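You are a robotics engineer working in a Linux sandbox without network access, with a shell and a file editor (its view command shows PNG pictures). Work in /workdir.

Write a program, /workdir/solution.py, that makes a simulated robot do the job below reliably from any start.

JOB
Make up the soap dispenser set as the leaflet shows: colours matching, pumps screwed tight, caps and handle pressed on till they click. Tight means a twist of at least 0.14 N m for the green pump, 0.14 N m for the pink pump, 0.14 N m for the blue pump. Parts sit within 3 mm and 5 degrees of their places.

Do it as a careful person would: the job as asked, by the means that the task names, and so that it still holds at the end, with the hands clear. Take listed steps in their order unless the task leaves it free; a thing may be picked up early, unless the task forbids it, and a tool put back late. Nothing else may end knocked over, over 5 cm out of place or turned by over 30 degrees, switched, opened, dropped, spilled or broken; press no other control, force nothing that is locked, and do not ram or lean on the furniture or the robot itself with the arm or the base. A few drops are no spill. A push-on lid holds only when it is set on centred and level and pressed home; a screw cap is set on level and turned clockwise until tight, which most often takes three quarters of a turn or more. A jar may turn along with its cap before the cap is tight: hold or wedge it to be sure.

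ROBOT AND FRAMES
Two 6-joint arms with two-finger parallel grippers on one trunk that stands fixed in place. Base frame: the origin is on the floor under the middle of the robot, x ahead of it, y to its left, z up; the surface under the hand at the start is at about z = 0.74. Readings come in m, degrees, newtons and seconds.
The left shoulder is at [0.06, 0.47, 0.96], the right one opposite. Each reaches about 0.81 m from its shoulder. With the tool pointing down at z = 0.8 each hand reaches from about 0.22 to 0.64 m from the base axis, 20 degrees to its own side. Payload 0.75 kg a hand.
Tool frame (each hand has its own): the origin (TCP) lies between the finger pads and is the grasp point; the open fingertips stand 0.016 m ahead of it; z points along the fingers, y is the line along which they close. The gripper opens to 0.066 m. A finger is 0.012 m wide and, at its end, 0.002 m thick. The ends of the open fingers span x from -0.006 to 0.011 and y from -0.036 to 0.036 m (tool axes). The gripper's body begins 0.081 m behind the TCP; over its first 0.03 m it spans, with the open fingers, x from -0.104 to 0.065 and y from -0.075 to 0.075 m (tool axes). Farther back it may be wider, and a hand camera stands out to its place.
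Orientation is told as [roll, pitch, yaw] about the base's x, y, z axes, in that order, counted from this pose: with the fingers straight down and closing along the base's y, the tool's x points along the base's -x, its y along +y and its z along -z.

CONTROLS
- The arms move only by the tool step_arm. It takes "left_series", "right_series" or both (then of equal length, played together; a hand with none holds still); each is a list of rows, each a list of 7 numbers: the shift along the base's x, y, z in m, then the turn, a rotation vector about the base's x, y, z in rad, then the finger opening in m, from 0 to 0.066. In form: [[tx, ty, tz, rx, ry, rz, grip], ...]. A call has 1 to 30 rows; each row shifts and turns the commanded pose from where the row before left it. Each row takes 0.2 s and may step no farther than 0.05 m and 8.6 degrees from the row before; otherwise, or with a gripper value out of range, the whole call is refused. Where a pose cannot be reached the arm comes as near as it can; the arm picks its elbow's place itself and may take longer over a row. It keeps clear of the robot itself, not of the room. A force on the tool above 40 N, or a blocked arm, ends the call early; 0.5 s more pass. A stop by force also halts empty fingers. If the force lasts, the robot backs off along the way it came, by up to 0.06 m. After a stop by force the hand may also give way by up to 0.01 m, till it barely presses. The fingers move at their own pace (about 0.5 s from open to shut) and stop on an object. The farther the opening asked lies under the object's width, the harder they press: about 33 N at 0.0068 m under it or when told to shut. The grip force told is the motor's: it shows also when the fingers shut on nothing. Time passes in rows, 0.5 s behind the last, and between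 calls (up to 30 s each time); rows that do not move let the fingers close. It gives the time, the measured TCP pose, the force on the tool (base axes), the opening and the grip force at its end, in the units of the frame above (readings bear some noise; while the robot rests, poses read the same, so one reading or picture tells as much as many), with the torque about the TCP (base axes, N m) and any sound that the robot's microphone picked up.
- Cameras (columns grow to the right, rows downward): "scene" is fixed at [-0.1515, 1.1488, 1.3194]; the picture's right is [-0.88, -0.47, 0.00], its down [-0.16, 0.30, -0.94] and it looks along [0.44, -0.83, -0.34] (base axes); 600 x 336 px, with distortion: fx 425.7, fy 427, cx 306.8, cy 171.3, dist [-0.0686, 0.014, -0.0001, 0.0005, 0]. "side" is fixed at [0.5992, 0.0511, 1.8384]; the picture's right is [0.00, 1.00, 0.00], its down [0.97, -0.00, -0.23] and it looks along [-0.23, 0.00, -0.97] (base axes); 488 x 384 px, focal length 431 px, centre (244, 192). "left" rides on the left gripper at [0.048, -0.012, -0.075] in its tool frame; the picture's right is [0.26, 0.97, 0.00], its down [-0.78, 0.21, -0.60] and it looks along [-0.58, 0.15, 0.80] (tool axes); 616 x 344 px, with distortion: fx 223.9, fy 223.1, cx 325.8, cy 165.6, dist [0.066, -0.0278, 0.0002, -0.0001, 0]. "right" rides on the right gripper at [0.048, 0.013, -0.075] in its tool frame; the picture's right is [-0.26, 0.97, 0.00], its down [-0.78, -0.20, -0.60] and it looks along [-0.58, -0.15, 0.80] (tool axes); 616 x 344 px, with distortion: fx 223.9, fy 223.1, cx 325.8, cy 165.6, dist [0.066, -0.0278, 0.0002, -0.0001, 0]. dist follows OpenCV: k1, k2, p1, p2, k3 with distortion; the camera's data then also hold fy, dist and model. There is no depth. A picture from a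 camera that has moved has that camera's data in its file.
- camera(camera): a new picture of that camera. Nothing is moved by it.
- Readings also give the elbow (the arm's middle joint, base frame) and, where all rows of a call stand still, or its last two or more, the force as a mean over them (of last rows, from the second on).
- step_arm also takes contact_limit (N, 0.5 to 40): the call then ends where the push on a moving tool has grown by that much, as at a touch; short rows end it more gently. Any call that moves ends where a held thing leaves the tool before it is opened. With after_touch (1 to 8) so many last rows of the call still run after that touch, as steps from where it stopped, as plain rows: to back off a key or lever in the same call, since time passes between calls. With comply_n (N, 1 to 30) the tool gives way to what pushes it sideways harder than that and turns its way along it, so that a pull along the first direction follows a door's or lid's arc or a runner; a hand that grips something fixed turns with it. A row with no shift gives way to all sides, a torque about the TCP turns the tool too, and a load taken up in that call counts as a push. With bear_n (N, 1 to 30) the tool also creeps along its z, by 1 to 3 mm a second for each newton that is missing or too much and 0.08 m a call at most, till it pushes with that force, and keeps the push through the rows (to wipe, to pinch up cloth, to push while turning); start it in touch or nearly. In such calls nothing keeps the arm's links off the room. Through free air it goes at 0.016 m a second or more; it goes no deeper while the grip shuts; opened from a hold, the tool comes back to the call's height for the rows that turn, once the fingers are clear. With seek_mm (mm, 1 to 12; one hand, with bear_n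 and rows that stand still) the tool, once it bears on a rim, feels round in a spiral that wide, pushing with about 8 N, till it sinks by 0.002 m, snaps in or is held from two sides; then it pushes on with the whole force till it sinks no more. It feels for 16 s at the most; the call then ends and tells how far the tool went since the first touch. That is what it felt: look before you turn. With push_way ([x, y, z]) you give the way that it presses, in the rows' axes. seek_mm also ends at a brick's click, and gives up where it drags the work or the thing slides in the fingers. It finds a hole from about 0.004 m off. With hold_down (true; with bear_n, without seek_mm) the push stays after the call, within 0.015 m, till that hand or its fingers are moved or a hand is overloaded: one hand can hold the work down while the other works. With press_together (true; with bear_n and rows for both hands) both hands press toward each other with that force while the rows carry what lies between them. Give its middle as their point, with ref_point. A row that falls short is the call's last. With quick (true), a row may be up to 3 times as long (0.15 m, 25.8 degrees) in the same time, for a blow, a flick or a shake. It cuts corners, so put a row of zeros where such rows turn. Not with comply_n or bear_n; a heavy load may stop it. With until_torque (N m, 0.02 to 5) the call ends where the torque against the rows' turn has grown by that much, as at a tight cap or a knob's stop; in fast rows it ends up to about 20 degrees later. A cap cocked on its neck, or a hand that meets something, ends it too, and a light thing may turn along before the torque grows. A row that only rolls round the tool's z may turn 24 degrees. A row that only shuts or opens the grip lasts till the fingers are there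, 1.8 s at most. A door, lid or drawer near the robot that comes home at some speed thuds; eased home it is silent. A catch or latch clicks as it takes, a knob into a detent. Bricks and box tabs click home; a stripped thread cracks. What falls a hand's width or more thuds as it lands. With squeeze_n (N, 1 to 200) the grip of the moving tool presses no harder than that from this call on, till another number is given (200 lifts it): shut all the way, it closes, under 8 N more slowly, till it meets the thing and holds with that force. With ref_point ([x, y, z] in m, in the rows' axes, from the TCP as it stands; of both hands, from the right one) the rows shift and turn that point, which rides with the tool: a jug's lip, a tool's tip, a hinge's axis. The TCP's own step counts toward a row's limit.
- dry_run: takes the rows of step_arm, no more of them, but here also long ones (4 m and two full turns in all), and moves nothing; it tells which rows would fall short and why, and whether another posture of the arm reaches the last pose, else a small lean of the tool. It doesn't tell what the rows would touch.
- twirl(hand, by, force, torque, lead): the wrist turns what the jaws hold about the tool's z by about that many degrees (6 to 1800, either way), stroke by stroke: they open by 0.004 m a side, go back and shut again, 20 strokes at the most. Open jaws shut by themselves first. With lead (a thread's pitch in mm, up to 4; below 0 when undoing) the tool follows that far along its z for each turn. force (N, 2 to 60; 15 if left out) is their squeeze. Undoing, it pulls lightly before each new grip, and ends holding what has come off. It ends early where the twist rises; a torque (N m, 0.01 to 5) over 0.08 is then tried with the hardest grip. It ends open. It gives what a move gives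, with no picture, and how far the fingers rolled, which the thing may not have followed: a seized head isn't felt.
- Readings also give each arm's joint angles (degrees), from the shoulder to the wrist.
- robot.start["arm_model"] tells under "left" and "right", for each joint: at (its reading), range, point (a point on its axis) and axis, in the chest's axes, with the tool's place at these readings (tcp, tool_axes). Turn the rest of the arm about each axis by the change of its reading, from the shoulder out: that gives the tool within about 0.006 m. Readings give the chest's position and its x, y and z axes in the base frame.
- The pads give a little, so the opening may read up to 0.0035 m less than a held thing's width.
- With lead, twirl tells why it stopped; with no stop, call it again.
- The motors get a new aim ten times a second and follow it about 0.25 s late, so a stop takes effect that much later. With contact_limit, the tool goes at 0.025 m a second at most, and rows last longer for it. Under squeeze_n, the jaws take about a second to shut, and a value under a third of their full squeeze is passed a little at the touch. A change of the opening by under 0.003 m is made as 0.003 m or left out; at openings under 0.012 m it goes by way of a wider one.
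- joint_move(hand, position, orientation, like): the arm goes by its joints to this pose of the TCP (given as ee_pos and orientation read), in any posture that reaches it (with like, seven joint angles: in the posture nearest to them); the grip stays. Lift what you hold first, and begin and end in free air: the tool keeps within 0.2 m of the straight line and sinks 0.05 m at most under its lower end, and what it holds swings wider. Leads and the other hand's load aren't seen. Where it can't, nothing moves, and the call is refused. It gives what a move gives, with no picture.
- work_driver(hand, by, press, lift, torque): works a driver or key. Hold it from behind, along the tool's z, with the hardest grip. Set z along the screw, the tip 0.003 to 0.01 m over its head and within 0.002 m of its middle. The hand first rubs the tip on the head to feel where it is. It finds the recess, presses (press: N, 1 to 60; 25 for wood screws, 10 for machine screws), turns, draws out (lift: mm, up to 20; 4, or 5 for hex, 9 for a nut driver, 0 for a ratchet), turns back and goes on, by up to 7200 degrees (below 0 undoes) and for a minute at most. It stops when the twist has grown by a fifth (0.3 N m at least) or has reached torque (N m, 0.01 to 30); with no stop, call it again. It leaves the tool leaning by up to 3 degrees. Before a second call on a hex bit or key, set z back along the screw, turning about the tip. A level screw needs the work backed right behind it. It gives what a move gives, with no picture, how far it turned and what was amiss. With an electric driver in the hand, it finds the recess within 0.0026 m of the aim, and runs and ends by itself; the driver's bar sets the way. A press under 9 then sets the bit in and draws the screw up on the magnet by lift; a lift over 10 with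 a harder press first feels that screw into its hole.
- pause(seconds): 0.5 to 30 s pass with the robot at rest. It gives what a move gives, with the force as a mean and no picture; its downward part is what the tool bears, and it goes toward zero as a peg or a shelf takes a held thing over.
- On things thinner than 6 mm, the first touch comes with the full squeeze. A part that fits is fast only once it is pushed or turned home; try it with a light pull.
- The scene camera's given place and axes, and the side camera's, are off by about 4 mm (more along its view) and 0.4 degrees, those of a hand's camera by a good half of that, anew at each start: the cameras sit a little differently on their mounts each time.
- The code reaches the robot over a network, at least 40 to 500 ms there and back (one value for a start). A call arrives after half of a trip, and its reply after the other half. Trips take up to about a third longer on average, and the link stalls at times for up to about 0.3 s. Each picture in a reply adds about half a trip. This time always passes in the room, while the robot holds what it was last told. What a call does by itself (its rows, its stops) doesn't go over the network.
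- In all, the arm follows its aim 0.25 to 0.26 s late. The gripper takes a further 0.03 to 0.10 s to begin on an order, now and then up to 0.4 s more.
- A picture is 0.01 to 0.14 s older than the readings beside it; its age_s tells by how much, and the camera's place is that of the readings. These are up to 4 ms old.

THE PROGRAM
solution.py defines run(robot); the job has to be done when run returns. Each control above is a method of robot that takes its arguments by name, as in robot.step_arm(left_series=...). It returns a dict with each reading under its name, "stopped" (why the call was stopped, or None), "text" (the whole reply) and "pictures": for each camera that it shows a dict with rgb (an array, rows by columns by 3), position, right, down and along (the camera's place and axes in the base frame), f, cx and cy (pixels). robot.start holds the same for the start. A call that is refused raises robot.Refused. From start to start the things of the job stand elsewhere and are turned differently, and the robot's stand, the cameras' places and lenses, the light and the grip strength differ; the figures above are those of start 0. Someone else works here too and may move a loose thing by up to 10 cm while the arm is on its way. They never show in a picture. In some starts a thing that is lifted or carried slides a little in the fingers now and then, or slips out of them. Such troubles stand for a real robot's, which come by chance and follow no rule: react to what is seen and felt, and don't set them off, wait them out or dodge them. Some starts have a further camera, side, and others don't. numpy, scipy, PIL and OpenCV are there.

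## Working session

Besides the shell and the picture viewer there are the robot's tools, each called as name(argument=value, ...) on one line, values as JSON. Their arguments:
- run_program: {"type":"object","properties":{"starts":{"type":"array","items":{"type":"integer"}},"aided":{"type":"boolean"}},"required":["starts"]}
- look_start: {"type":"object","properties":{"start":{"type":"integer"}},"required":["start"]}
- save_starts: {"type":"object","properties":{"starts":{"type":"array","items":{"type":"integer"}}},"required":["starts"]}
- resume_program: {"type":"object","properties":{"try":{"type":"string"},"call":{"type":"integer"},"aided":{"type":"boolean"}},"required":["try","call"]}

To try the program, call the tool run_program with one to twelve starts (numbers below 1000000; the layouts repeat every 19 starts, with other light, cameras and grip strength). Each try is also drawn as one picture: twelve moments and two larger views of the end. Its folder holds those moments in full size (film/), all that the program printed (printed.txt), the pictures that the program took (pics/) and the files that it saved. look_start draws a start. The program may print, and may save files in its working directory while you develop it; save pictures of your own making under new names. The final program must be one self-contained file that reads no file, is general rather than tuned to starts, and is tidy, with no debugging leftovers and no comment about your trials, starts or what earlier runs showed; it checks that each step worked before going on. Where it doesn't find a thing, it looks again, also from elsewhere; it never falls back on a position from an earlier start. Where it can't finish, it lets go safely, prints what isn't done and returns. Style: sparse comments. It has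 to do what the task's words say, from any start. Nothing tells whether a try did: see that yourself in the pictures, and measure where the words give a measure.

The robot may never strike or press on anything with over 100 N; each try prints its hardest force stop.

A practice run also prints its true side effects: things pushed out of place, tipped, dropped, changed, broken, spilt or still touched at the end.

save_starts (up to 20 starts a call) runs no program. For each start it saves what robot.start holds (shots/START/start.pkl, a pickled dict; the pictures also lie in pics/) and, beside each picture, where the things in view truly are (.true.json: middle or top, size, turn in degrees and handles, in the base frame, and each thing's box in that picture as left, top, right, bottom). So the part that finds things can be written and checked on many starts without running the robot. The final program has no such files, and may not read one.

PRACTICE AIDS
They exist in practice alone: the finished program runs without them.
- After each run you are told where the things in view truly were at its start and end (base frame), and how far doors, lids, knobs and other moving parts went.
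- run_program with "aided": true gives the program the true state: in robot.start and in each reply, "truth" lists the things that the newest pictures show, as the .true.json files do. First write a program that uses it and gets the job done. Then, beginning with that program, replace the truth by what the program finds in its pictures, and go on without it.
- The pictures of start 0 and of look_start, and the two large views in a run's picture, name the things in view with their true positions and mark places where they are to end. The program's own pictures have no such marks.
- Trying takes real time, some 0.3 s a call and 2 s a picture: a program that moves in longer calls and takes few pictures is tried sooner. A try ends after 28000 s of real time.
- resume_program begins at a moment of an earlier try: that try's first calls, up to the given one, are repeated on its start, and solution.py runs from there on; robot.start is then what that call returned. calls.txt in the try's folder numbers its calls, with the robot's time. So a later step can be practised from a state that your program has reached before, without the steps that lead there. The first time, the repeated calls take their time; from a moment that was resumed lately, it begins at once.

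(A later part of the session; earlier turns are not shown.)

```bash
cd /workdir && cat dev/p9_job.py | head -330
```

```text
# ---------------------------------------------------------------- finding

HEADINGS = np.arange(24) * 15 * DEG
# Survey views: the point looked at (y toward the hand's own side), heading and tilt.
SURVEYS = [[(0.44, 0.06, -30, 0), (0.64, 0.22, -5, 6), (0.4, 0.33, 0, 0)],
           [(0.32, 0.1, -50, -5), (0.5, 0.36, 60, 0), (0.52, 0.5, 0, 0)]]


def well_seen(seen, thing, share=0.5):
    due, met = seen[thing]
    return met >= max(share * thing.typical * due, 8)


def with_load(seen, thing):
    """The tally for a thing together with all that rides on it."""
    return np.sum([seen[other] for other in seen if other.rides_on(thing)], 0)


class Finder(Mover):
    """Takes the hands' cameras to where they are needed."""

    def __init__(self, world):
        super().__init__(world)
        self.missing, self.shots = {}, []

    def visit(self, hand, T, opening=None):
        """Travel, after sending the other hand home if it is in the way."""
        q = hand.solve(T)
        if q is not None and self.clearance(hand, [q], [], sinks=(0, -0.04))[0] > 0.04:
            with suppress(Trouble):
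                return self.travel(hand, T, opening)
        self.park(self.other(hand))
        self.travel(hand, T, opening)

    def survey(self):
        world, shots = self.world, []
        fresh = world.belief.x.copy(), world.belief.P.copy()
        for hand in world.hands:
            self.park(hand)
        for views in SURVEYS:
            for hand in world.hands:
                for x, y, yaw, tilt in views:
                    target = np.array([x, hand.sign * y, 0.75])
                    self.travel(hand, self.gaze(hand, target, 0.44, hand.sign * yaw * DEG, tilt * DEG))
                    shots.append(world.shoot(hand))
            if world.take_stock(shots):
                break
            for thing in world.things:
                thing.forget()
            world.belief.x, world.belief.P = fresh
        else:
            raise Trouble("the board with the carrier was not found")
        for thing in (*world.bottles.values(), *world.caps.values()):
            self.scout(thing, shots)

    def look(self, *hands):
        """Take pictures, update the belief and note the loose parts that are not where they were."""
        self.shots, carrier = [self.world.shoot(hand) for hand in hands], self.world.carrier
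        seen = self.world.fit(self.shots)
        tallies = [(thing, *seen[thing], 24, 0.28) for thing in seen if thing.kind not in ("ticket", "carrier")]
        tallies += [(carrier, *seen[carrier], 60, 0.6), (carrier, *with_load(seen, carrier), 60, 0.3)]
        for thing, due, met, enough, share in tallies:
            if thing.parent is self.world.board and due > enough and met < share * thing.typical * due:
                dbg('MISSING', thing.name)  # DBG
                self.missing[thing] = [thing.place()]
        if carrier in self.missing:
            raise Trouble("the carrier has been moved")
        return seen

    def find_missing(self):
        for thing, guesses in list(self.missing.items()):
            self.scout(thing, self.shots, guesses)
            if thing is self.world.carrier and norm((thing.place() - guesses[0])[:3, 3]) < 4 * MM:
                thing.typical *= 0.7
            dbg_truth(self.world, thing)  # DBG
            del self.missing[thing]

    def visible(self, view, camera, points, placed):
        eye = camera[:3, 3]
        _, depth = cast(placed, eye, unit(points - eye))
        in_view = sample(cv2.erode(view.clear, np.ones((17, 17))), view.project(camera, points))
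        return (depth > norm(points - eye) - 5 * MM) * in_view

    def scout(self, thing, shots, guesses=()):
        """Look for a part, each time from where most of the unseen ground shows, and first round the guessed poses."""
        world = self.world
        grid = np.mgrid[-0.13:0.3:0.03, -0.6:0.6:0.03, 0.02:0.03].reshape(3, -1).T
        odds = np.where(np.abs(grid - (0.075, 0, 0)) < (0.18, 0.45, 1), 1, 0.2).min(1)
        spots = apply(world.board.place(), grid)
        odds = 0.01 * odds + sum(np.exp(-(norm(spots[:, :2] - T[:2, 3]) / 0.12) ** 2) for T in guesses)
        for _ in range(10):
            if any(world.locate(thing, shots[-count:], guesses) for count in (12, 2)[:(len(shots) + 1) // 2]):
                return
            thing.forget()
            placed, options = world.placed(), []
            unseen = odds * 0.15 ** sum(self.visible(shot.view, shot.camera, spots, placed) for shot in shots)
            for spot in self.random.choice(spots, 150, p=unseen / unseen.sum()):
                hand = world.hands[int(spot[1] < self.random.normal(0, 0.08))]
                T = self.gaze(hand, spot, *self.random.uniform((0.3, -2, -0.4), (0.45, 2, 0.6)))
                if T[2, 3] > 0.99 and not self.held(hand) and hand.solve(T, 4 * DEG) is not None:
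                    options.append((unseen @ self.visible(hand.open_view, T @ hand.mount, spots, placed), hand, T))
            for _, hand, T in sorted(options, key=lambda option: -option[0])[:6]:
                try:
                    self.visit(hand, T, OPEN)
                except Trouble:
                    continue
                shots.append(world.shoot(hand))
                world.fit(shots[-1:])
                break
        raise Trouble(f"the {thing.name} was not found")

    def watch(self, hand, targets, sink=0.0, crosswise=False):
        """Bring a free hand's camera to where it sees the targets from the side, clear of the other's way down."""
        other, obstacles, options = self.other(hand), self.obstacles(hand), []
        gap = other.width / 2 / MM
        fingers = [Box("none", (-12, 14), (s * gap, s * (gap + 14)), (-76, 14)) for s in (1, -1)]
        placed = self.world.placed() + [(None, box, other.place() @ box.place) for box in fingers]
        middle = targets.mean(0)
        last_sight = crosswise * unit((apply(hand.place(), hand.mount[:3, 3]) - middle)[:2])
        views = itertools.product((0.2, 0.25, 0.31, 0.38), HEADINGS, (25 * DEG, 42 * DEG))
        for T in [hand.place()] + [self.gaze(hand, middle, *view) for view in views]:
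            q, camera = hand.solve(T, 3 * DEG), T @ hand.mount
            if q is not None and self.clearance(hand, [q], obstacles, OPEN, sinks=(0, sink))[0] > 0.035:
                way, sight = self.length(q, hand.q), camera[:3, 3] - middle
                share = self.visible(hand.open_view, camera, targets, placed).mean() * (1 - (unit(sight[:2]) @ last_sight) ** 2)
                options.append((norm(sight) + 0.1 * unit(sight)[2] - 0.5 * share + 0.05 * way + 0.02 * (way > MM), T))
        for _, T in sorted(options, key=lambda option: option[0])[:4]:
            with suppress(Trouble):
                return self.travel(hand, T, OPEN)


# ---------------------------------------------------------------- picking and carrying

# How far a part is drawn up from where it stands, and from how high over its seat it is let down.
LIFT = {"bottle": 0.04, "pump": 0.088, "cap": 0.04, "ticket": 0.025, "handle": 0.04}
HOVER = {"bottle": 0.045, "pump": 0.108, "cap": 0.05, "ticket": 0.035, "handle": 0.045}
# Where a round part may be gripped: the cost, the height and the thickness there (mm).
HOLDS = {"bottle": [(0, 95.5, 33.6), (140, 55, 49.4)],
         "pump": [(0, 3.7, 40.6)],
         "cap": [(0, 12, 35.6), (35, 21, 35.6), (90, 28, 35.6)]}
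TURNS = [turn(EZ, angle) for angle in HEADINGS]
SPOTS = np.mgrid[-0.06:0.2:0.015, -0.4:0.4:0.015, 0:1].reshape(3, -1).T
# The tool's pose in the part's own frame, how thick the part is there, and how wide the jaws come.
Grasp = namedtuple("Grasp", "tool thick wide")
Family = namedtuple("Family", "cost grasps")


def grasp(spot, thick, yaw, tilt, roll=0):
    """From millimetres and degrees. The fingertips reach down to the spot and no lower."""
    axes = facing(yaw * DEG, tilt * DEG)
    pinch = pose(-EZ * ((FINGER[0][:4] - PINCH) @ axes[2]).min(), axes)
    tool = pose(np.array(spot) * MM, about_y(roll * DEG)) @ pinch @ pose(-PINCH)
    return Grasp(tool, thick * MM, min((thick + 21) * MM, OPEN))


def grasp_families(kind, skew):
    """Grasps that differ only by the part's symmetry, the cheapest first. A skew in degrees gives those in between."""
    if kind == "ticket":
        return [Family(3 * (tilt - 15), [grasp((0, side * 27, 34.5), 3, -side * 90, tilt)])
                for tilt in range(15, 40, 3) for side in (1, -1)]
    if kind == "handle":
        return ([Family(tilt, [grasp((0, 0, 168), 17.6, yaw, tilt + skew)]) for tilt in range(0, 49, 8) for yaw in (90, -90)]
                + [Family(80 + abs(tilt), [grasp((-side * 6.3, 0, 180.5), 17.6, yaw, tilt + skew, side * 90)])
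                   for tilt in (0, 15, -15, 30, -30, 45) for yaw in (90, -90) for side in (1, -1)])
    tilts = (0, 5, 12, 22, 30, -15, 38, 45, 52, -28, 60, 75, -45, 90, 105, 120, 135) + (150, -135) * (kind == "cap")
    choices = sorted((cost + max(tilt, -2 * tilt), height, thick, tilt + skew) for cost, height, thick in HOLDS[kind] for tilt in tilts)
    return [Family(cost, [grasp((0, 0, height), thick, yaw + 2 * skew, tilt) for yaw in HEADINGS / DEG])
            for cost, height, thick, tilt in choices]


def give(thing):
    """How a part moves as it is gripped: for the sake of reach, the ticket is tipped toward the robot in its stand."""
    return pose(EX * 2 * MM, about_y(-7 * DEG)) if thing.kind == "ticket" else pose()


def leading_corner(G):
    """The ticket's lower corner that is farther from the grasp G."""
    return -np.sign(G[1, 3]) * 34.8 * MM * EY


def attitude(thing, G):
    """How a part in the grasp G is turned to be set in: the ticket corner first, a round one with the jaws along y."""
    if thing.kind == "ticket":
        angle = np.clip(np.pi - lean(G) - 12 * DEG, 13 * DEG, 24 * DEG)
        return pose(leading_corner(G)) @ turn(EX, np.sign(G[1, 3]) * angle) @ pose(-leading_corner(G))
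    return turn(EZ, np.arctan2(G[0, 1], G[1, 1]) if thing.kind in ROUND else 0)


class Handler(Finder):
    """Chooses grasps, picks parts up, carries them and sets them down."""

    def __init__(self, world):
        super().__init__(world)
        self.taken_from, self.taken_width = {}, {}
        self.attempt = 0  # choices grow more random with each failed attempt at a step

    def ease(self, hand, start, T, obstacles, width, strict=True):
        """How awkward it is to come straight from start to T; infinite where it cannot be done."""
        postures = []
        for share in (1, 1 / 3, 0):
            postures.append(hand.solve(T + share * (start - T), 2.5 * DEG * strict))
            if postures[-1] is None or np.abs(postures[0] - postures[-1]).max() > 60 * DEG:
                return np.inf
        room = self.clearance(hand, postures, obstacles, width, sinks=()).min() / MM
        if room < (0 if strict else -4):
            return np.inf
        bend = min(q[2] for q in postures) / DEG
        wrist = np.abs(postures[-1][[3, 5]]).sum() / DEG
        return 2 * max(0, 10 - room) + 8 * max(0, 4 - room) + 0.6 * max(0, 58 - bend) + 2 * max(0, 36 - bend) + 0.05 * wrist

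    def way_out(self, hand, thing, now, grip, obstacles):
        """Whether the hand can take the part away from now upward, or back along its fingers."""
        T, cargo = raised(now @ grip.tool, LIFT[thing.kind]), apply(inv(grip.tool), thing.skin)
        for way in (EZ, unit(EZ - T[:3, 2]), -T[:3, 2]):
            postures = [hand.solve(pose(way * far) @ T) for far in np.arange(1, 9) * 0.015]
            postures = [q for q in postures if q is not None]
            if len(postures) > 2 and self.clearance(hand, postures, obstacles, grip.wide, cargo, ()).min() > 7 * MM:
                return True
        return False

    def grasps(self, thing, now):
        """For each family and hand, the easiest grasp that gets the part away from now, with both costs."""
        itself, now = [(solid, now @ solid.place) for solid in thing.solids], now @ give(thing)
        for family, hand in itertools.product(grasp_families(thing.kind, 3 * self.attempt % 8), self.world.hands):
            around, costs = self.obstacles(hand, [thing]), []
            for grip in family.grasps:
                T = now @ grip.tool
                cost = self.ease(hand, drawn_back(T, LIFT[thing.kind]), T, around + itself, grip.wide)
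                costs.append(cost + 60 * abs(T[2, 1]) + self.random.uniform(0, 10 * self.attempt))
            for index in np.argsort(costs)[:np.isfinite(costs).sum()]:
                if self.way_out(hand, thing, now, family.grasps[index], around):
                    yield family.cost, family.cost + costs[index], hand, family.grasps[index]
                    break

    def plan(self, thing, grasps, goals):
        """The hand and grasp that take the part to one of the goals most easily, or None."""
        best, choice = np.inf, None
        for least, cost, hand, grip in grasps:
            if least >= best:
                break
            around = self.obstacles(hand, [thing])
            for goal in goals if cost < best else []:
                T = goal @ attitude(thing, grip.tool) @ grip.tool
                total = cost + self.ease(hand, raised(T, HOVER[thing.kind]), T, around, min(grip.thick * 1.4, 0.06))
                if total < best:
                    best, choice = total, (hand, grip)
        if choice: dbg('plan', thing.name, round(best), choice[0].side, 'tilt', round(180 - lean(choice[1].tool) / DEG), 'body' * (choice[1].thick > .045))  # DBG
        return choice

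    def room(self, thing, points):
        """How far points in the board's frame are from all that stands on it, but for this part."""
        return np.min([solid.distance(apply(inv(T) @ self.world.board.place(), points))
                       for owner, solid, T in self.world.placed() if owner is not thing and solid.stuff != "board"], 0)

    def clearings(self, thing):
        """Free spots on the board, first those that both hands reach best."""
        world, chosen, free = self.world, [], self.room(thing, SPOTS + EZ * 0.025) > 0.055
        far = np.max([norm(apply(world.board.place(), SPOTS) - hand.chain.shoulder) for hand in world.hands], 0)
        for index in np.argsort(far):
            if free[index] and all(norm(SPOTS[index] - spot) > 0.12 for spot in chosen):
                chosen.append(SPOTS[index])
        return chosen

    def stands(self, thing):
        """Places on the board to set a part down; each lists the poses that come to the same."""
        if thing.kind == "ticket":
            return [[pose(np.r_[TICKET_STAND, 0] * MM)]]
        if thing.kind == "pump":
            spots = np.array([(RACK_X, y, RACK_TOP) for y in RACK_Y]) * MM
            return [[pose(spot) @ T for T in TURNS] for spot in spots[self.room(thing, spots + EZ * 0.025) > 0.02]]
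        lying = pose(-EX * thing.skin[:, 2].max() / 2) @ RESTS[thing.kind][0][0]
        if thing.kind == "handle":
            poses = np.array([pose(spot) @ T @ lying for spot in SPOTS[::5] for T in TURNS[::6]])
            points, slab = np.array([apply(T, thing.skin) for T in poses]), self.world.board.solids[0]
            on_board = slab.distance(points * (1, 1, 0) - slab.place[:3, 3]).max(1) < MM
            merit = np.minimum(self.room(thing, points).min(1) * on_board, 0.04) - 0.02 * norm((poses - thing.local)[:, :3, 3])
            return [[poses[index]] for index in np.argsort(-merit)[:60] if merit[index] > 0.008]
        spots = self.clearings(thing)
        return ([[pose(spot) @ T for T in TURNS] for spot in spots[:5]]
                + [[pose(spot) @ T @ lying @ roll for roll in TURNS[::12]] for spot in spots[:4] for T in TURNS[::3]])

    def set_down(self, hand, thing, stand):
        board = self.world.board
        goal = self.carry(hand, thing, board, stand)
        self.align(hand, thing, raised(goal, LIFT[thing.kind]), 1.5 * MM)
        self.line(hand, self.tool_for(hand, thing, raised(goal, -2 * MM)), 4 * MM)
        self.release(hand, thing, board)
        self.world.lay(thing, min(stand, key=lambda T: norm(between(board.place() @ T, goal))), 3)

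    def put_away(self, hand, thing):
        """Lower a part that may hang by its very top on to a free spot, or else on to what is below, and let go."""
        board = self.world.board
        slid = apply(thing.place(), thing.skin)[:, 2].max() - apply(hand.place(), PINCH)[2]
        thing.put(hand, inv(hand.place()) @ raised(thing.place(), -slid), np.zeros(6))
        points = apply(thing.place(), thing.skin)
        foot = np.r_[points.mean(0)[:2], points[:, 2].min() - 0.02]
        for spot in self.clearings(thing):
            with suppress(Trouble):
                self.visit(hand, self.within_reach(hand, pose(apply(board.place(), spot) - foot) @ hand.place()))
                break
        height = apply(inv(board.place()) @ thing.place(), thing.skin)[:, 2].min() + slid
        self.line(hand, self.within_reach(hand, raised(hand.place(), -height)), 4 * MM, contact_limit=8)
        self.release(hand, thing, board)
        self.lose(thing)

    def lose(self, thing):
        """Note that a part has to be looked for: where it last was, where it came from and where it belongs."""
        parent, seat = self.world.seat(thing)
        self.missing[thing], self.shots = [thing.place(), self.taken_from[thing], parent.place() @ seat], []
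        thing.forget()

    def stage(self, thing, goals):
        """Shift a part to a place from which a hand can take it to one of the goals, or clear the way to it."""
        world, handle = self.world, self.world.handle
        grasps = list(self.grasps(thing, thing.place()))
        for stand in self.stands(thing):
            stops = [world.board.place() @ T for T in stand]
            if self.plan(thing, grasps, stops) and self.plan(thing, self.grasps(thing, stops[0]), goals):
                return self.set_down(self.pick(thing, stops), thing, stand)
        upright = handle.parent is world.board and lean(handle.place()) < 45 * DEG
        if thing is handle or not upright or norm((thing.place() - handle.place())[:2, 3]) > 0.22:
            raise Trouble(f"no hand can bring the {thing.name} to its place")
        self.stage(handle, [raised(world.carrier.place() @ T, FLOOR) for T in TURNS[::12]])

    def pick(self, thing, goals):
        """Take a part with a grasp that suits one of the goals, and lift it. Returns the hand."""
        higher = 0.0
        for attempt in range(7):
```

```bash
cd /workdir && cat dev/p9_job.py | sed -n 327,440p
```

```text
    def pick(self, thing, goals):
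        """Take a part with a grasp that suits one of the goals, and lift it. Returns the hand."""
        higher = 0.0
        for attempt in range(7):
            self.find_missing()
            choice = self.plan(thing, self.grasps(thing, thing.place()), goals)
            if not choice:
                self.stage(thing, goals)
                continue
            hand, (G, thick, wide) = choice
            self.visit(hand, drawn_back(thing.place() @ give(thing) @ G, min(LIFT[thing.kind], 0.036)), wide)
            thing.loosen(spread((1.5, 1.5, 0), 0), pose(thing.place()[:3, 3]))
            share = 0.85 if thing.kind == "cap" and not attempt else 0.5
            if not well_seen(self.look(hand), thing, share) and thing.kind != "ticket":
                self.missing[thing] = [thing.place()]
            dbg_truth(self.world, thing)  # DBG
            if self.missing:
                continue
            T = raised(thing.place() @ give(thing) @ G, higher)
            self.settle(hand, drawn_back(T, 0.016), 2.5 * MM, PINCH, 2)
            self.settle(hand, T, MM, PINCH, 6)
            hand.grip(0)
            dbg('gripped', thing.name, hand.width, hand.reading('gripper_force'), between(T, hand.place()) / spread(1, 1))  # DBG
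            if not max(thick - 5.5 * MM, 0.7 * MM) < hand.width < thick + 2 * MM:
                higher += 1.5 * MM * np.sign(hand.width - thick)
                hand.grip(wide)
                self.withdraw(hand, 0.04)
                self.missing[thing], self.shots = [thing.place()], []
                continue
            self.taken_from[thing], self.taken_width[thing] = thing.place(), hand.width
            thing.attach(hand)
            thing.local = thing.local @ give(thing)
            thing.local[1, 3] -= apply(thing.local @ G, PINCH)[1]
            thing.loosen(spread(0.6, 1), hand.place() @ pose(PINCH))
            self.line(hand, raised(T, LIFT[thing.kind]))
            self.check_hold(hand)
            return hand
        raise Trouble(f"the {thing.name} could not be gripped")

    def check_hold(self, hand):
        thing = self.held(hand)
        if thing and hand.width < 0.7 * MM:
            self.lose(thing)
            raise Trouble(f"the {thing.name} slipped out of the hand")
        if thing and hand.width < self.taken_width[thing] - 12 * MM:
            self.put_away(hand, thing)
            raise Trouble(f"the {thing.name} slid far in the fingers")

    def carry(self, hand, thing, parent, poses):
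        """Bring the held part over the handiest of these poses on the parent; returns that pose as measured there."""
        G, around, hover = inv(thing.place()) @ hand.place(), self.obstacles(hand), HOVER[thing.kind]
        poses = poses @ attitude(thing, G)
        costs = [self.ease(hand, raised(T, hover), T, around, min(hand.width * 1.5, 0.06), False) for T in parent.place() @ poses @ G]
        if not np.isfinite(min(costs)):
            raise Trouble(f"the {thing.name} cannot be set down in this grasp")
        local = poses[np.argmin(costs)]
        self.visit(hand, raised(parent.place() @ local @ G, hover))
        foot = thing.skin[thing.skin[:, 2] < 10 * MM]
        targets = np.vstack([apply(T, foot) for T in (thing.place(), raised(thing.place(), -hover / 2))])
        self.watch(self.other(hand), targets, hover)
        self.measure(hand, thing, 2.5, 4)
        if thing.kind == "handle" and parent is self.world.carrier:
            self.watch(self.other(hand), targets, hover, True)
            self.look(self.other(hand))
            dbg_truth(self.world, thing)  # DBG
        return parent.place() @ local

    def measure(self, hand, thing, shift, angle):
        """See how the part sits in the fingers; it may have slid by so many millimetres and degrees."""
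        self.check_hold(hand)
        self.stir()
        sway = np.array([0.15, 1, 0.12] if thing.kind == "ticket" else [0.5, 1, 0.5])
        pinch = hand.place() @ pose(PINCH)
        swung = [pose(PINCH) @ turn(EY, swing * DEG) @ inv(pinch) @ thing.place() for swing in range(-30, 31, 15)]
        thing.loosen(spread((shift, 0.2, shift), angle * sway), pinch)
        seen = self.look(*self.world.hands)
        if not well_seen(seen, thing, 0.6):
            seen = self.world.best_fit(thing, self.shots, swung, spread((6, 0.5, 6), 8 * sway), pinch)
        dbg_truth(self.world, thing, self.world.carrier)  # DBG
        if not well_seen(seen, thing):
            raise Trouble(f"the {thing.name} does not show in the fingers")

    def stir(self):
        """The carrier stands loose, and the bottles have play in it."""
        carrier = self.world.carrier
        carrier.loosen(spread((2, 2, 0), (0, 0, 0.8)))
        for bottle in self.world.bottles.values():
            if bottle.parent is carrier:
                bottle.put(carrier, bottle.local, spread((0.25, 0.25, 0.1), (0.2, 0.2, 0)))

    def tool_for(self, hand, thing, T):
        """The tool pose that brings the held part to T."""
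        return T @ inv(thing.place()) @ hand.place()

    def align(self, hand, thing, T, tolerance, point=np.zeros(3)):
        self.settle(hand, self.tool_for(hand, thing, T), tolerance, apply(inv(hand.place()) @ thing.place(), point))

    def withdraw(self, hand, rise):
        self.line(hand, self.within_reach(hand, (raised if self.held(hand) else drawn_back)(hand.place(), rise)))

    def release(self, hand, thing, parent, rise=0.04):
        """Open as wide as there is room for, since a fingertip that brushes a thin cap can hook it."""
        hand.relax()
        around = self.obstacles(hand)
        thing.attach(parent)
        widths = np.minimum(hand.width + np.arange(24, 8, -3) * MM, OPEN)
        hand.grip(max(widths, key=lambda width: min(self.clearance(hand, [hand.q], around, width, sinks=())[0], 2 * MM) + 0.05 * width))
        self.withdraw(hand, rise)
        thing.loosen(spread(1.5, 2))
```

```bash
cd /workdir && cat dev/p2_arm.py dev/p7_move.py dev/p8_dbg.py
```

```text
class Link:
    """The line to the robot; keeps the newest readings and counts the clicks heard."""

    def __init__(self, robot):
        self.robot, self.clicks = robot, 0
        self.read = dict(robot.start)
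        self.calls = 0  # DBG
        pickle.dump((0, 'start', {}, dict(robot.start)), open('trace.pkl', 'ab'))  # DBG

    def call(self, name, **arguments):
        try:
            reply = getattr(self.robot, name)(**arguments)
        except self.robot.Refused as refusal:
            raise Trouble(f"{name} was refused: {refusal}")
        self.read.update(reply)
        self.clicks += any(word in str(reply.get("heard")) for word in ("snap", "click"))
        self.calls += 1  # DBG
        extra = [l for l in reply['text'].split('\n') if not l.startswith(('time', 'left_', 'right_', 'chest', 'left j', 'right j', 'taken', 'stops so')) and 'torque grew' not in l]  # DBG
        self.__dict__.setdefault('tr', {}).update({t['name']: t for t in reply.get('truth') or []} if name == 'camera' else {})  # DBG
        if extra: dbg('   !', self.calls, extra)  # DBG
        pickle.dump((self.calls, name, arguments, reply), open('trace.pkl', 'ab'))  # DBG
        return reply


class Arm:
    """Moves one arm through joint angles, leading each joint by its friction lag and its sag."""

    def __init__(self, link, side):
        self.link, self.side = link, side
        chest = pose(link.read["chest position"], np.array(link.read["chest axes"]).T)
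        self.chain = Chain(link.read["arm_model"][side], chest)
        self.opening = OPEN
        self.lag, self.load, self.moved = np.zeros(6), np.zeros(6), np.ones(6)
        self.goal = self.q

    def reading(self, name):
        return np.array(self.link.read[f"{self.side}_{name}"], float)

    @property
    def width(self):
        return float(self.reading("width"))

    @property
    def q(self):
        q = self.reading("joint angles")[JOINTS] * DEG
        if self.side == "left":
            q[[0, 3, 5]] *= -1
        J = self.chain.jacobian(q)[:3]
        miss = self.reading("ee_pos") - self.chain.forward(q)[:3, 3]
        return q + J.T @ np.linalg.solve(J @ J.T + 1e-3 * np.eye(3), miss)

    def aim(self, q):
        return self.chain.forward(q + self.lag + self.load - SAG_RATE * self.chain.gravity(q))

    def follow(self, path, touching=False, force=(0, 0, 0), rest=1, opening=None, **options):
        """Go through the path while the push rises or falls to force; then rest, and set the opening.

        In free air the path starts from the readings, which takes out the last miss. In touch it
        starts from the last goal, so that a blocked hand does not press ever harder."""
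        q = self.goal if touching else self.q
        self.lag -= (1 - 0.6 * self.moved) * (q - self.goal)
        aims, self.moved = [self.aim(q)], np.zeros(6)
        for index, target in enumerate(path):
            share = np.clip((target - q) / (0.1 * DEG), -1, 1)
            friction = LAG + LAG_RATE * np.abs(self.chain.gravity(target))
            self.lag += share ** 2 * (np.sign(share) * friction - self.lag)
            self.moved += share ** 2 * (1 - self.moved)
            self.load += (np.asarray(force) @ self.chain.jacobian(target)[:3] / STIFFNESS - self.load) / (len(path) - index)
            aims.append(self.aim(target))
            q = target
        self.goal, rows = q, []
        for A, B in zip(aims, aims[1:]):
            step = between(A, B)
            size = max(norm(step[:3]) / 0.049, norm(step[3:]) / (8.5 * DEG))
            parts = int(size / 3 if options.get("quick") else size) + 1
            rows += [[*map(float, step / parts), float(self.opening)]] * parts
        self.opening = opening or self.opening
        rows += [[0.0] * 6 + [float(self.opening)]] * rest
        for first in range(0, len(rows), 30):
            if self.link.call("step_arm", **{f"{self.side}_series": rows[first:first + 30]}, **options)["stopped"]:
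                self.goal, self.lag, self.load = self.q, np.zeros(6), np.zeros(6)
                return False
        return True

    def spin(self, angle, step, touching=False, **options):
        """Turn the last joint alone; angles above zero run clockwise as seen from above."""
        start = self.goal if touching else self.q
        path = np.linspace(start, start + np.eye(6)[5] * angle, int(abs(angle) / step) + 2)[1:]
        return self.follow(path, touching, quick=bool(step > 8 * DEG), **options)

    def rub(self, point, shift, radius):
        """Work a point in tool axes along a star, mostly from the wrist; the star's middle lies shift from the goal."""
        J = adjoint(pose(-self.chain.forward(self.goal)[:3, :3] @ point)) @ self.chain.jacobian(self.goal)
        middle = self.goal + np.linalg.lstsq(J * spread(1, 0.01)[:, None] / MM, np.r_[shift, 0, 0, 0], rcond=0.02)[0]
        shares = np.square([1, 0.3, 0.5, 2, 2, 0])[:, None] * J[:3].T
        stroke = radius * shares @ np.linalg.inv(J[:3] @ shares + np.diag([1e-3, 1e-3, 0.03])) + DRAG * (J[:3] / STIFFNESS).T
        tips = [self.goal] + [middle + stroke @ about_z(k * 157.5 * DEG)[:, 0] for k in range(9)] + [middle]
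        self.follow(np.vstack([np.linspace(a, b, 3)[1:] for a, b in zip(tips, tips[1:])]), True)

    def push(self, newtons):
        self.follow([self.q] * 3, force=-EZ * newtons)

    def relax(self):
        self.follow([self.q] * 2, True)

    def grip(self, opening):
        self.opening = float(np.clip(opening, 0, OPEN))
        self.link.call("step_arm", **{f"{self.side}_series": [[0.0] * 6 + [self.opening]] * 3})


# ---------------------------------------------------------------- moving

SURROUND = surround_solids()
SIGHT = unit(np.array([-0.4, 0.0, 1.0]))
PINCH = np.array([0.8, 0.0, 11.0]) * MM
TRANSIT = 0.128  # this high over the board, a hand or its load passes over every loose part


def facing(yaw, tilt=0.0):
    """Tool axes with level jaws. A tilt above zero raises the fingers toward the heading yaw."""
    return about_z(yaw) @ about_y(-tilt) @ DOWN


def drawn_back(T, distance):
    """From where open jaws come to T: from above, or from behind if they are not level."""
    y, z = T[:3, 1], T[:3, 2]
    return pose(distance * (EZ if abs(y[2]) < 0.5 else unit(EZ - y[2] * y - abs(y[2]) * z))) @ T


def eased(count):
    return (1 - np.cos(np.pi * np.arange(1, count + 1) / count)) / 2


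class Mover:
    """Collision-free travel and fine positioning."""

    def __init__(self, world):
        self.world, self.random = world, np.random.default_rng(0)

    def other(self, hand):
        return next(other for other in self.world.hands if other is not hand)

    def nearest(self, point):
        return min(self.world.hands, key=lambda hand: norm(apply(hand.base(), hand.chain.shoulder) - point))

    def held(self, hand):
        return next((thing for thing in self.world.things if thing.parent is hand), None)

    def obstacles(self, hand, ignore=()):
        board = self.world.board
        solids = [(solid, T) for thing, solid, T in self.world.placed() if thing.parent is not hand and thing not in ignore]
        return solids + [(solid, board.place() @ solid.place) for solid in SURROUND if board.known]

    def clearance(self, hand, postures, obstacles, width=None, cargo=None, sinks=(0,)):
        """Least distance for each posture to the obstacles, and to the other arm as lowered by each of sinks."""
        points = finger_points(hand.width if width is None else width)
        points = points if cargo is None else np.vstack([points, cargo])
        balls = np.array([hand.balls(q, points) for q in postures])
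        centres, radii = balls[..., :3], balls[..., 3]
        least = np.full(len(postures), 0.1)
        low, high = centres.min((0, 1)), centres.max((0, 1))
        for solid, T in obstacles:
            if norm(np.clip(T[:3, 3], low, high) - T[:3, 3]) < solid.reach + 0.09:
                least = np.minimum(least, (solid.distance((centres - T[:3, 3]) @ T[:3, :3]) - radii).min(1))
        other = self.other(hand)
        for sink in sinks:
            others = other.balls(other.q, finger_points(other.width)[::3])
            gaps = norm(centres[:, :, None] - others[:, :3] + EZ * sink) - radii[..., None] - others[:, 3]
            least = np.minimum(least, gaps.min((1, 2)) - 0.02)
        return least

    def route(self, hand, goal, wary):
        """Postures to pass through on the way to the goal, or None. The gap kept grows by wary with the way gone."""
        start, obstacles, thing = hand.q, self.obstacles(hand), self.held(hand)
        cargo = apply(inv(hand.place()) @ thing.place(), thing.skin) if thing else finger_points(hand.width)[:1]
        ends = [hand.place_at(q) for q in (start, goal)]
        at_ends = self.clearance(hand, [start, goal], obstacles, cargo=cargo)

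        def free(*stations):
            path = np.vstack([np.linspace(a, b, int(self.length(a, b) / 0.015) + 2) for a, b in zip(stations, stations[1:])])
            need = np.min([room - 2 * MM + wary * self.length(path, q) for room, q in zip(at_ends, (start, goal))], 0)
            return (self.clearance(hand, path, obstacles, cargo=cargo) > np.minimum(need, 0.004 + 0.18 * wary)).all()

        vias = []
        if self.world.board.known and norm((ends[0] - ends[1])[:2, 3]) > 0.04:
            lowest = [apply(T, cargo)[:, 2].min() - self.world.board.place()[2, 3] for T in ends]
            vias = [self.above(hand, T, TRANSIT - low) for T, low in zip(ends, lowest) if low < TRANSIT - 0.01]
            vias = [q for q in vias if q is not None]
        if free(start, *vias, goal):
            return vias + [goal]
        trees = [[[start]], [[goal]]]
        for attempt in range(300):
            end, size = attempt % 2, self.random.uniform(0.2, min(0.4 + attempt / 25, 1.5))
            branch = trees[end][self.random.integers(len(trees[end])) * (attempt > 40)]
            T = hand.place_at(branch[-1])
            ways = np.array([EZ, -T[:3, 2], unit((hand.chain.shoulder - T[:3, 3]) * (1, 1, 0)) / 2])
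            shift = 0.2 * self.random.dirichlet((0.7, 0.5, 0.5)) @ ways + self.random.normal(0, 0.035 * size, 3) * (1, 1, 0)
            via = hand.solve(pose(size * shift) @ T, 3 * DEG)
            if via is not None and free(branch[-1], via):
                trees[end].append(branch + [via])
                for far in sorted(trees[1 - end], key=lambda far: self.length(far[-1], via))[:2] + trees[1 - end][2:][-1:]:
                    if free(via, far[-1]):
                        return (branch + [via] + far[::-1])[::1 - 2 * end][1:]
        return None

    @staticmethod
    def above(hand, T, height):
        """The posture that lifts the tool straight up from T by as much of the height as the arm can."""
        postures = (hand.solve(raised(T, height * share), 6 * DEG * share) for share in (1, 0.75, 0.5, 0.25))
        return next((q for q in postures if q is not None), None)

    @staticmethod
    def within_reach(hand, T):
        """T, with the hand leaning in about its fingertips if the arm would be at full stretch."""
        axis = unit(np.cross(T[:3, 3] - hand.chain.shoulder, EZ))
        for angle in np.arange(40) * 0.5 * DEG:
            leaning = nudge(T @ pose(PINCH), np.r_[0, 0, 0, axis * angle]) @ pose(-PINCH)
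            q = hand.solve(leaning)
            if q is not None and q[2] - hand.chain.crook > 20 * DEG:
                return leaning
        return T

    @staticmethod
    def length(a, b):
        return norm((a - b) * (0.5, 0.45, 0.35, 0.3, 0.3, 0.2))

    def travel(self, hand, T, opening=None):
        goal = hand.solve(T)
        stations = None if goal is None else self.route(hand, goal, 0.1) or self.route(hand, goal, 0.02)
        if stations is None:
            raise Trouble(f"the {hand.side} hand finds no free way")
        path = [hand.q]
        for q in stations:
            if self.length(path[-1], q) > MM:
                path += list(path[-1] + np.outer(eased(int(self.length(path[-1], q) / 0.03) + 2), q - path[-1]))
        if not hand.follow(path[1:], rest=2, opening=opening):
            raise Trouble(f"the {hand.side} hand was stopped on its way")
        dbg('travel', hand.side, len(stations), len(path), T[:3, 3] / MM, between(T, hand.place()) / spread(1, 1))  # DBG

    def line(self, hand, T, step=0.008, touching=False, **options):
        """Straight to T; tells whether the move ran to its end."""
        start = hand.place_at(hand.goal if touching else hand.q)
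        twist = between(start, T)
        count = int(max(norm(twist[:3]), norm(twist[3:]) * 0.1) / step) + 1
        path = [hand.solve(nudge(start, twist * share)) for share in np.arange(1, count + 1) / count]
        if any(q is None for q in path) or np.abs(np.diff([hand.q] + path, axis=0)).max() > 40 * DEG:
            raise Trouble(f"out of the {hand.side} hand's reach")
        return hand.follow(path, touching, **options)

    def correct(self, hand, T, point, tolerance):
        """One step toward T, judged at a point in tool axes. The big joints reverse only if it pays."""
        q, now = hand.q, hand.place()
        weight = np.r_[np.min(tolerance) / tolerance * np.ones(2), 0.8, 0.055, 0.055, 0.08]
        J = weight[:, None] * adjoint(pose(-now[:3, :3] @ point)) @ hand.chain.jacobian(q + hand.belief.x[hand.joint_slots])
        miss, options = weight * between(now @ pose(point), T @ pose(point)), []
        for used in itertools.product((0, 1), repeat=3):
            step = np.linalg.lstsq(J * (used + (1, 1, 1)), miss, rcond=0.01)[0]
            reversing = step * hand.lag < -1e-8
            options.append((norm(np.r_[J @ step - miss, 0.02 * step, reversing[:3] * (0.5 * MM, 1.8 * MM, 1.2 * MM)]), step))
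        return hand.follow([q + min(options, key=lambda option: option[0])[1]])

    def settle(self, hand, T, tolerance, point, tries=8):
        """Come down to T in ever smaller steps, till a point in tool axes is within the tolerance in x and y."""
        for _ in range(tries):
            miss = between(hand.place() @ pose(point), T @ pose(point))
            dbg('   settle', (miss / spread(1, 1)).round(1))  # DBG
            low = -max(np.min(tolerance), MM) < miss[2] < 2.5 * MM
            if low and norm(miss[:2] / tolerance) < 1 and norm(miss[3:]) < 1.5 * DEG:
                return
            if miss[2] < -3 * MM and hand.reading("wrist_force")[2] > 11:
                hand.relax()
                self.line(hand, raised(hand.place(), 0.02))
                raise Trouble(f"something is in the {hand.side} hand's way")
            short = raised(T, 0.25 * max(0, -miss[2] - 3 * MM))
            if norm(miss[:3]) > 15 * MM or norm(miss[3:]) > 4 * DEG:
                self.line(hand, short)
            else:
                self.correct(hand, short, point, tolerance)
        dbg('   settle', (between(hand.place() @ pose(point), T @ pose(point)) / spread(1, 1)).round(1))  # DBG

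    def gaze(self, hand, target, distance, yaw, tilt=0.0):
        """The tool pose from which the hand's camera sees the target just beyond the fingertips."""
        axes = facing(yaw, tilt)
        return pose(target - axes @ (hand.mount[:3, 3] + distance * SIGHT), axes)

    def park(self, hand):
        self.travel(hand, pose((0.3, hand.sign * 0.5, 1.1), facing(0)))
def dbg_fit(world, shots, seen):  # DBG
    n = world.link.calls  # DBG
    dbg('fit', n, [s.hand.side[0] for s in shots], ' '.join(f"{''.join(w[:2] for w in t.name.split()) if t.colour in COLOURS else t.name[:4]}:{b}/{a}" for t, (a, b) in seen.items() if a > 4))  # DBG
    for i, s in enumerate(shots):  # DBG
        v, cam = s.view, s.camera  # DBG
        e = Edges(v, cam, world.placed(s.postures)); e.measure(v, cam, 3)  # DBG
        im = cv2.resize(np.clip(v.raw[:, :, ::-1] * 120 / np.percentile(v.raw, 80), 0, 255).astype(np.uint8), None, fx=2, fy=2, interpolation=cv2.INTER_CUBIC)  # DBG
        for u, f, d in zip(v.project(cam, e.point) * 2 + .5, e.found, e.shift / e.per_pixel):  # DBG
            cv2.circle(im, (int(round(u[0])), int(round(u[1]))), 1, (0, 0, 255) if not f else (0, 255, 255) if abs(d) < 1.2 else (255, 0, 255), -1)  # DBG
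        os.makedirs('ov', exist_ok=True); cv2.imwrite(f'ov/{s.number:04d}{s.hand.side[0]}.jpg', im, [1, 88])  # DBG
def dbg_truth(world, *things):  # DBG
    tr = world.link.__dict__.setdefault('tr', {})  # DBG
    if 'bottle carrier' not in tr: return  # DBG
    o = world.link.__dict__.setdefault('origin', np.r_[tr['bottle carrier']['centre'][:2], .749] + [.006, 0, 0])  # DBG
    for t in things:  # DBG
        u = tr.get({'ticket': 'price ticket', 'handle': 'carrying handle', 'carrier': 'bottle carrier'}.get(t.name, t.name))  # DBG
        if u and t.known:  # DBG
            T = inv(world.board.place()) @ t.place(); c = apply(T, np.array({'bottle': (0, 0, 53), 'cap': (0, 0, 18.5), 'pump': (0, 0, -14), 'ticket': (0, 0, 21), 'handle': (0, 0, 94.5), 'carrier': (-6, 0, 17)}[t.kind]) * MM)  # DBG
            dbg('  truth', t.name, 'true', (u['centre'] - o) / MM, 'tilt', u.get('tilt'), 'yaw', u.get('yaw'), 'est-true', ((c - u['centre'] + o) / MM).round(1), 'lean %.1f' % (lean(T) / DEG))  # DBG
def dbg_save(job, name):  # DBG
    import types  # DBG
    link = job.world.link; robot, link.robot = link.robot, None  # DBG
    class Pk(pickle.Pickler):  # DBG
        def persistent_id(self, o): return o.__name__ if isinstance(o, type) and globals().get(o.__name__) is o and o.__name__ != 'Rotation' else None  # DBG
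    link.read.pop('pictures', None); Pk(open(f'ck_{link.calls}.pkl', 'wb')).dump(job); link.robot = robot  # DBG
    dbg('CHECKPOINT', name, link.calls, 'time', link.read['time'], time.strftime('%H:%M:%S'))  # DBG
def dbg_load(robot, path):  # DBG
    class Un(pickle.Unpickler):  # DBG
        def persistent_load(self, n): return globals()[n]  # DBG
    job = Un(open('/workdir/runs/' + path, 'rb')).load(); job.world.link.robot = robot  # DBG
    return job  # DBG
def dbg_rel(world, pump):  # DBG
    t = {t['name']: t for t in world.link.read.get('truth') or []}; p, b = t.get(pump.name), t.get(pump.colour + ' bottle')  # DBG
    return f"[rel {(p['yaw'] - b['yaw']) % 360:.0f} dz {(p['centre'][2] - b['centre'][2]) / MM:.0f} label {(b['yaw'] + 270) % 360 - 180:.0f} tilt {b.get('tilt')} nozzle err {wrap(heading(pump.place()) - (p['yaw'] + 90) * DEG) / DEG:.0f}]" if p and b else ''  # DBG
```

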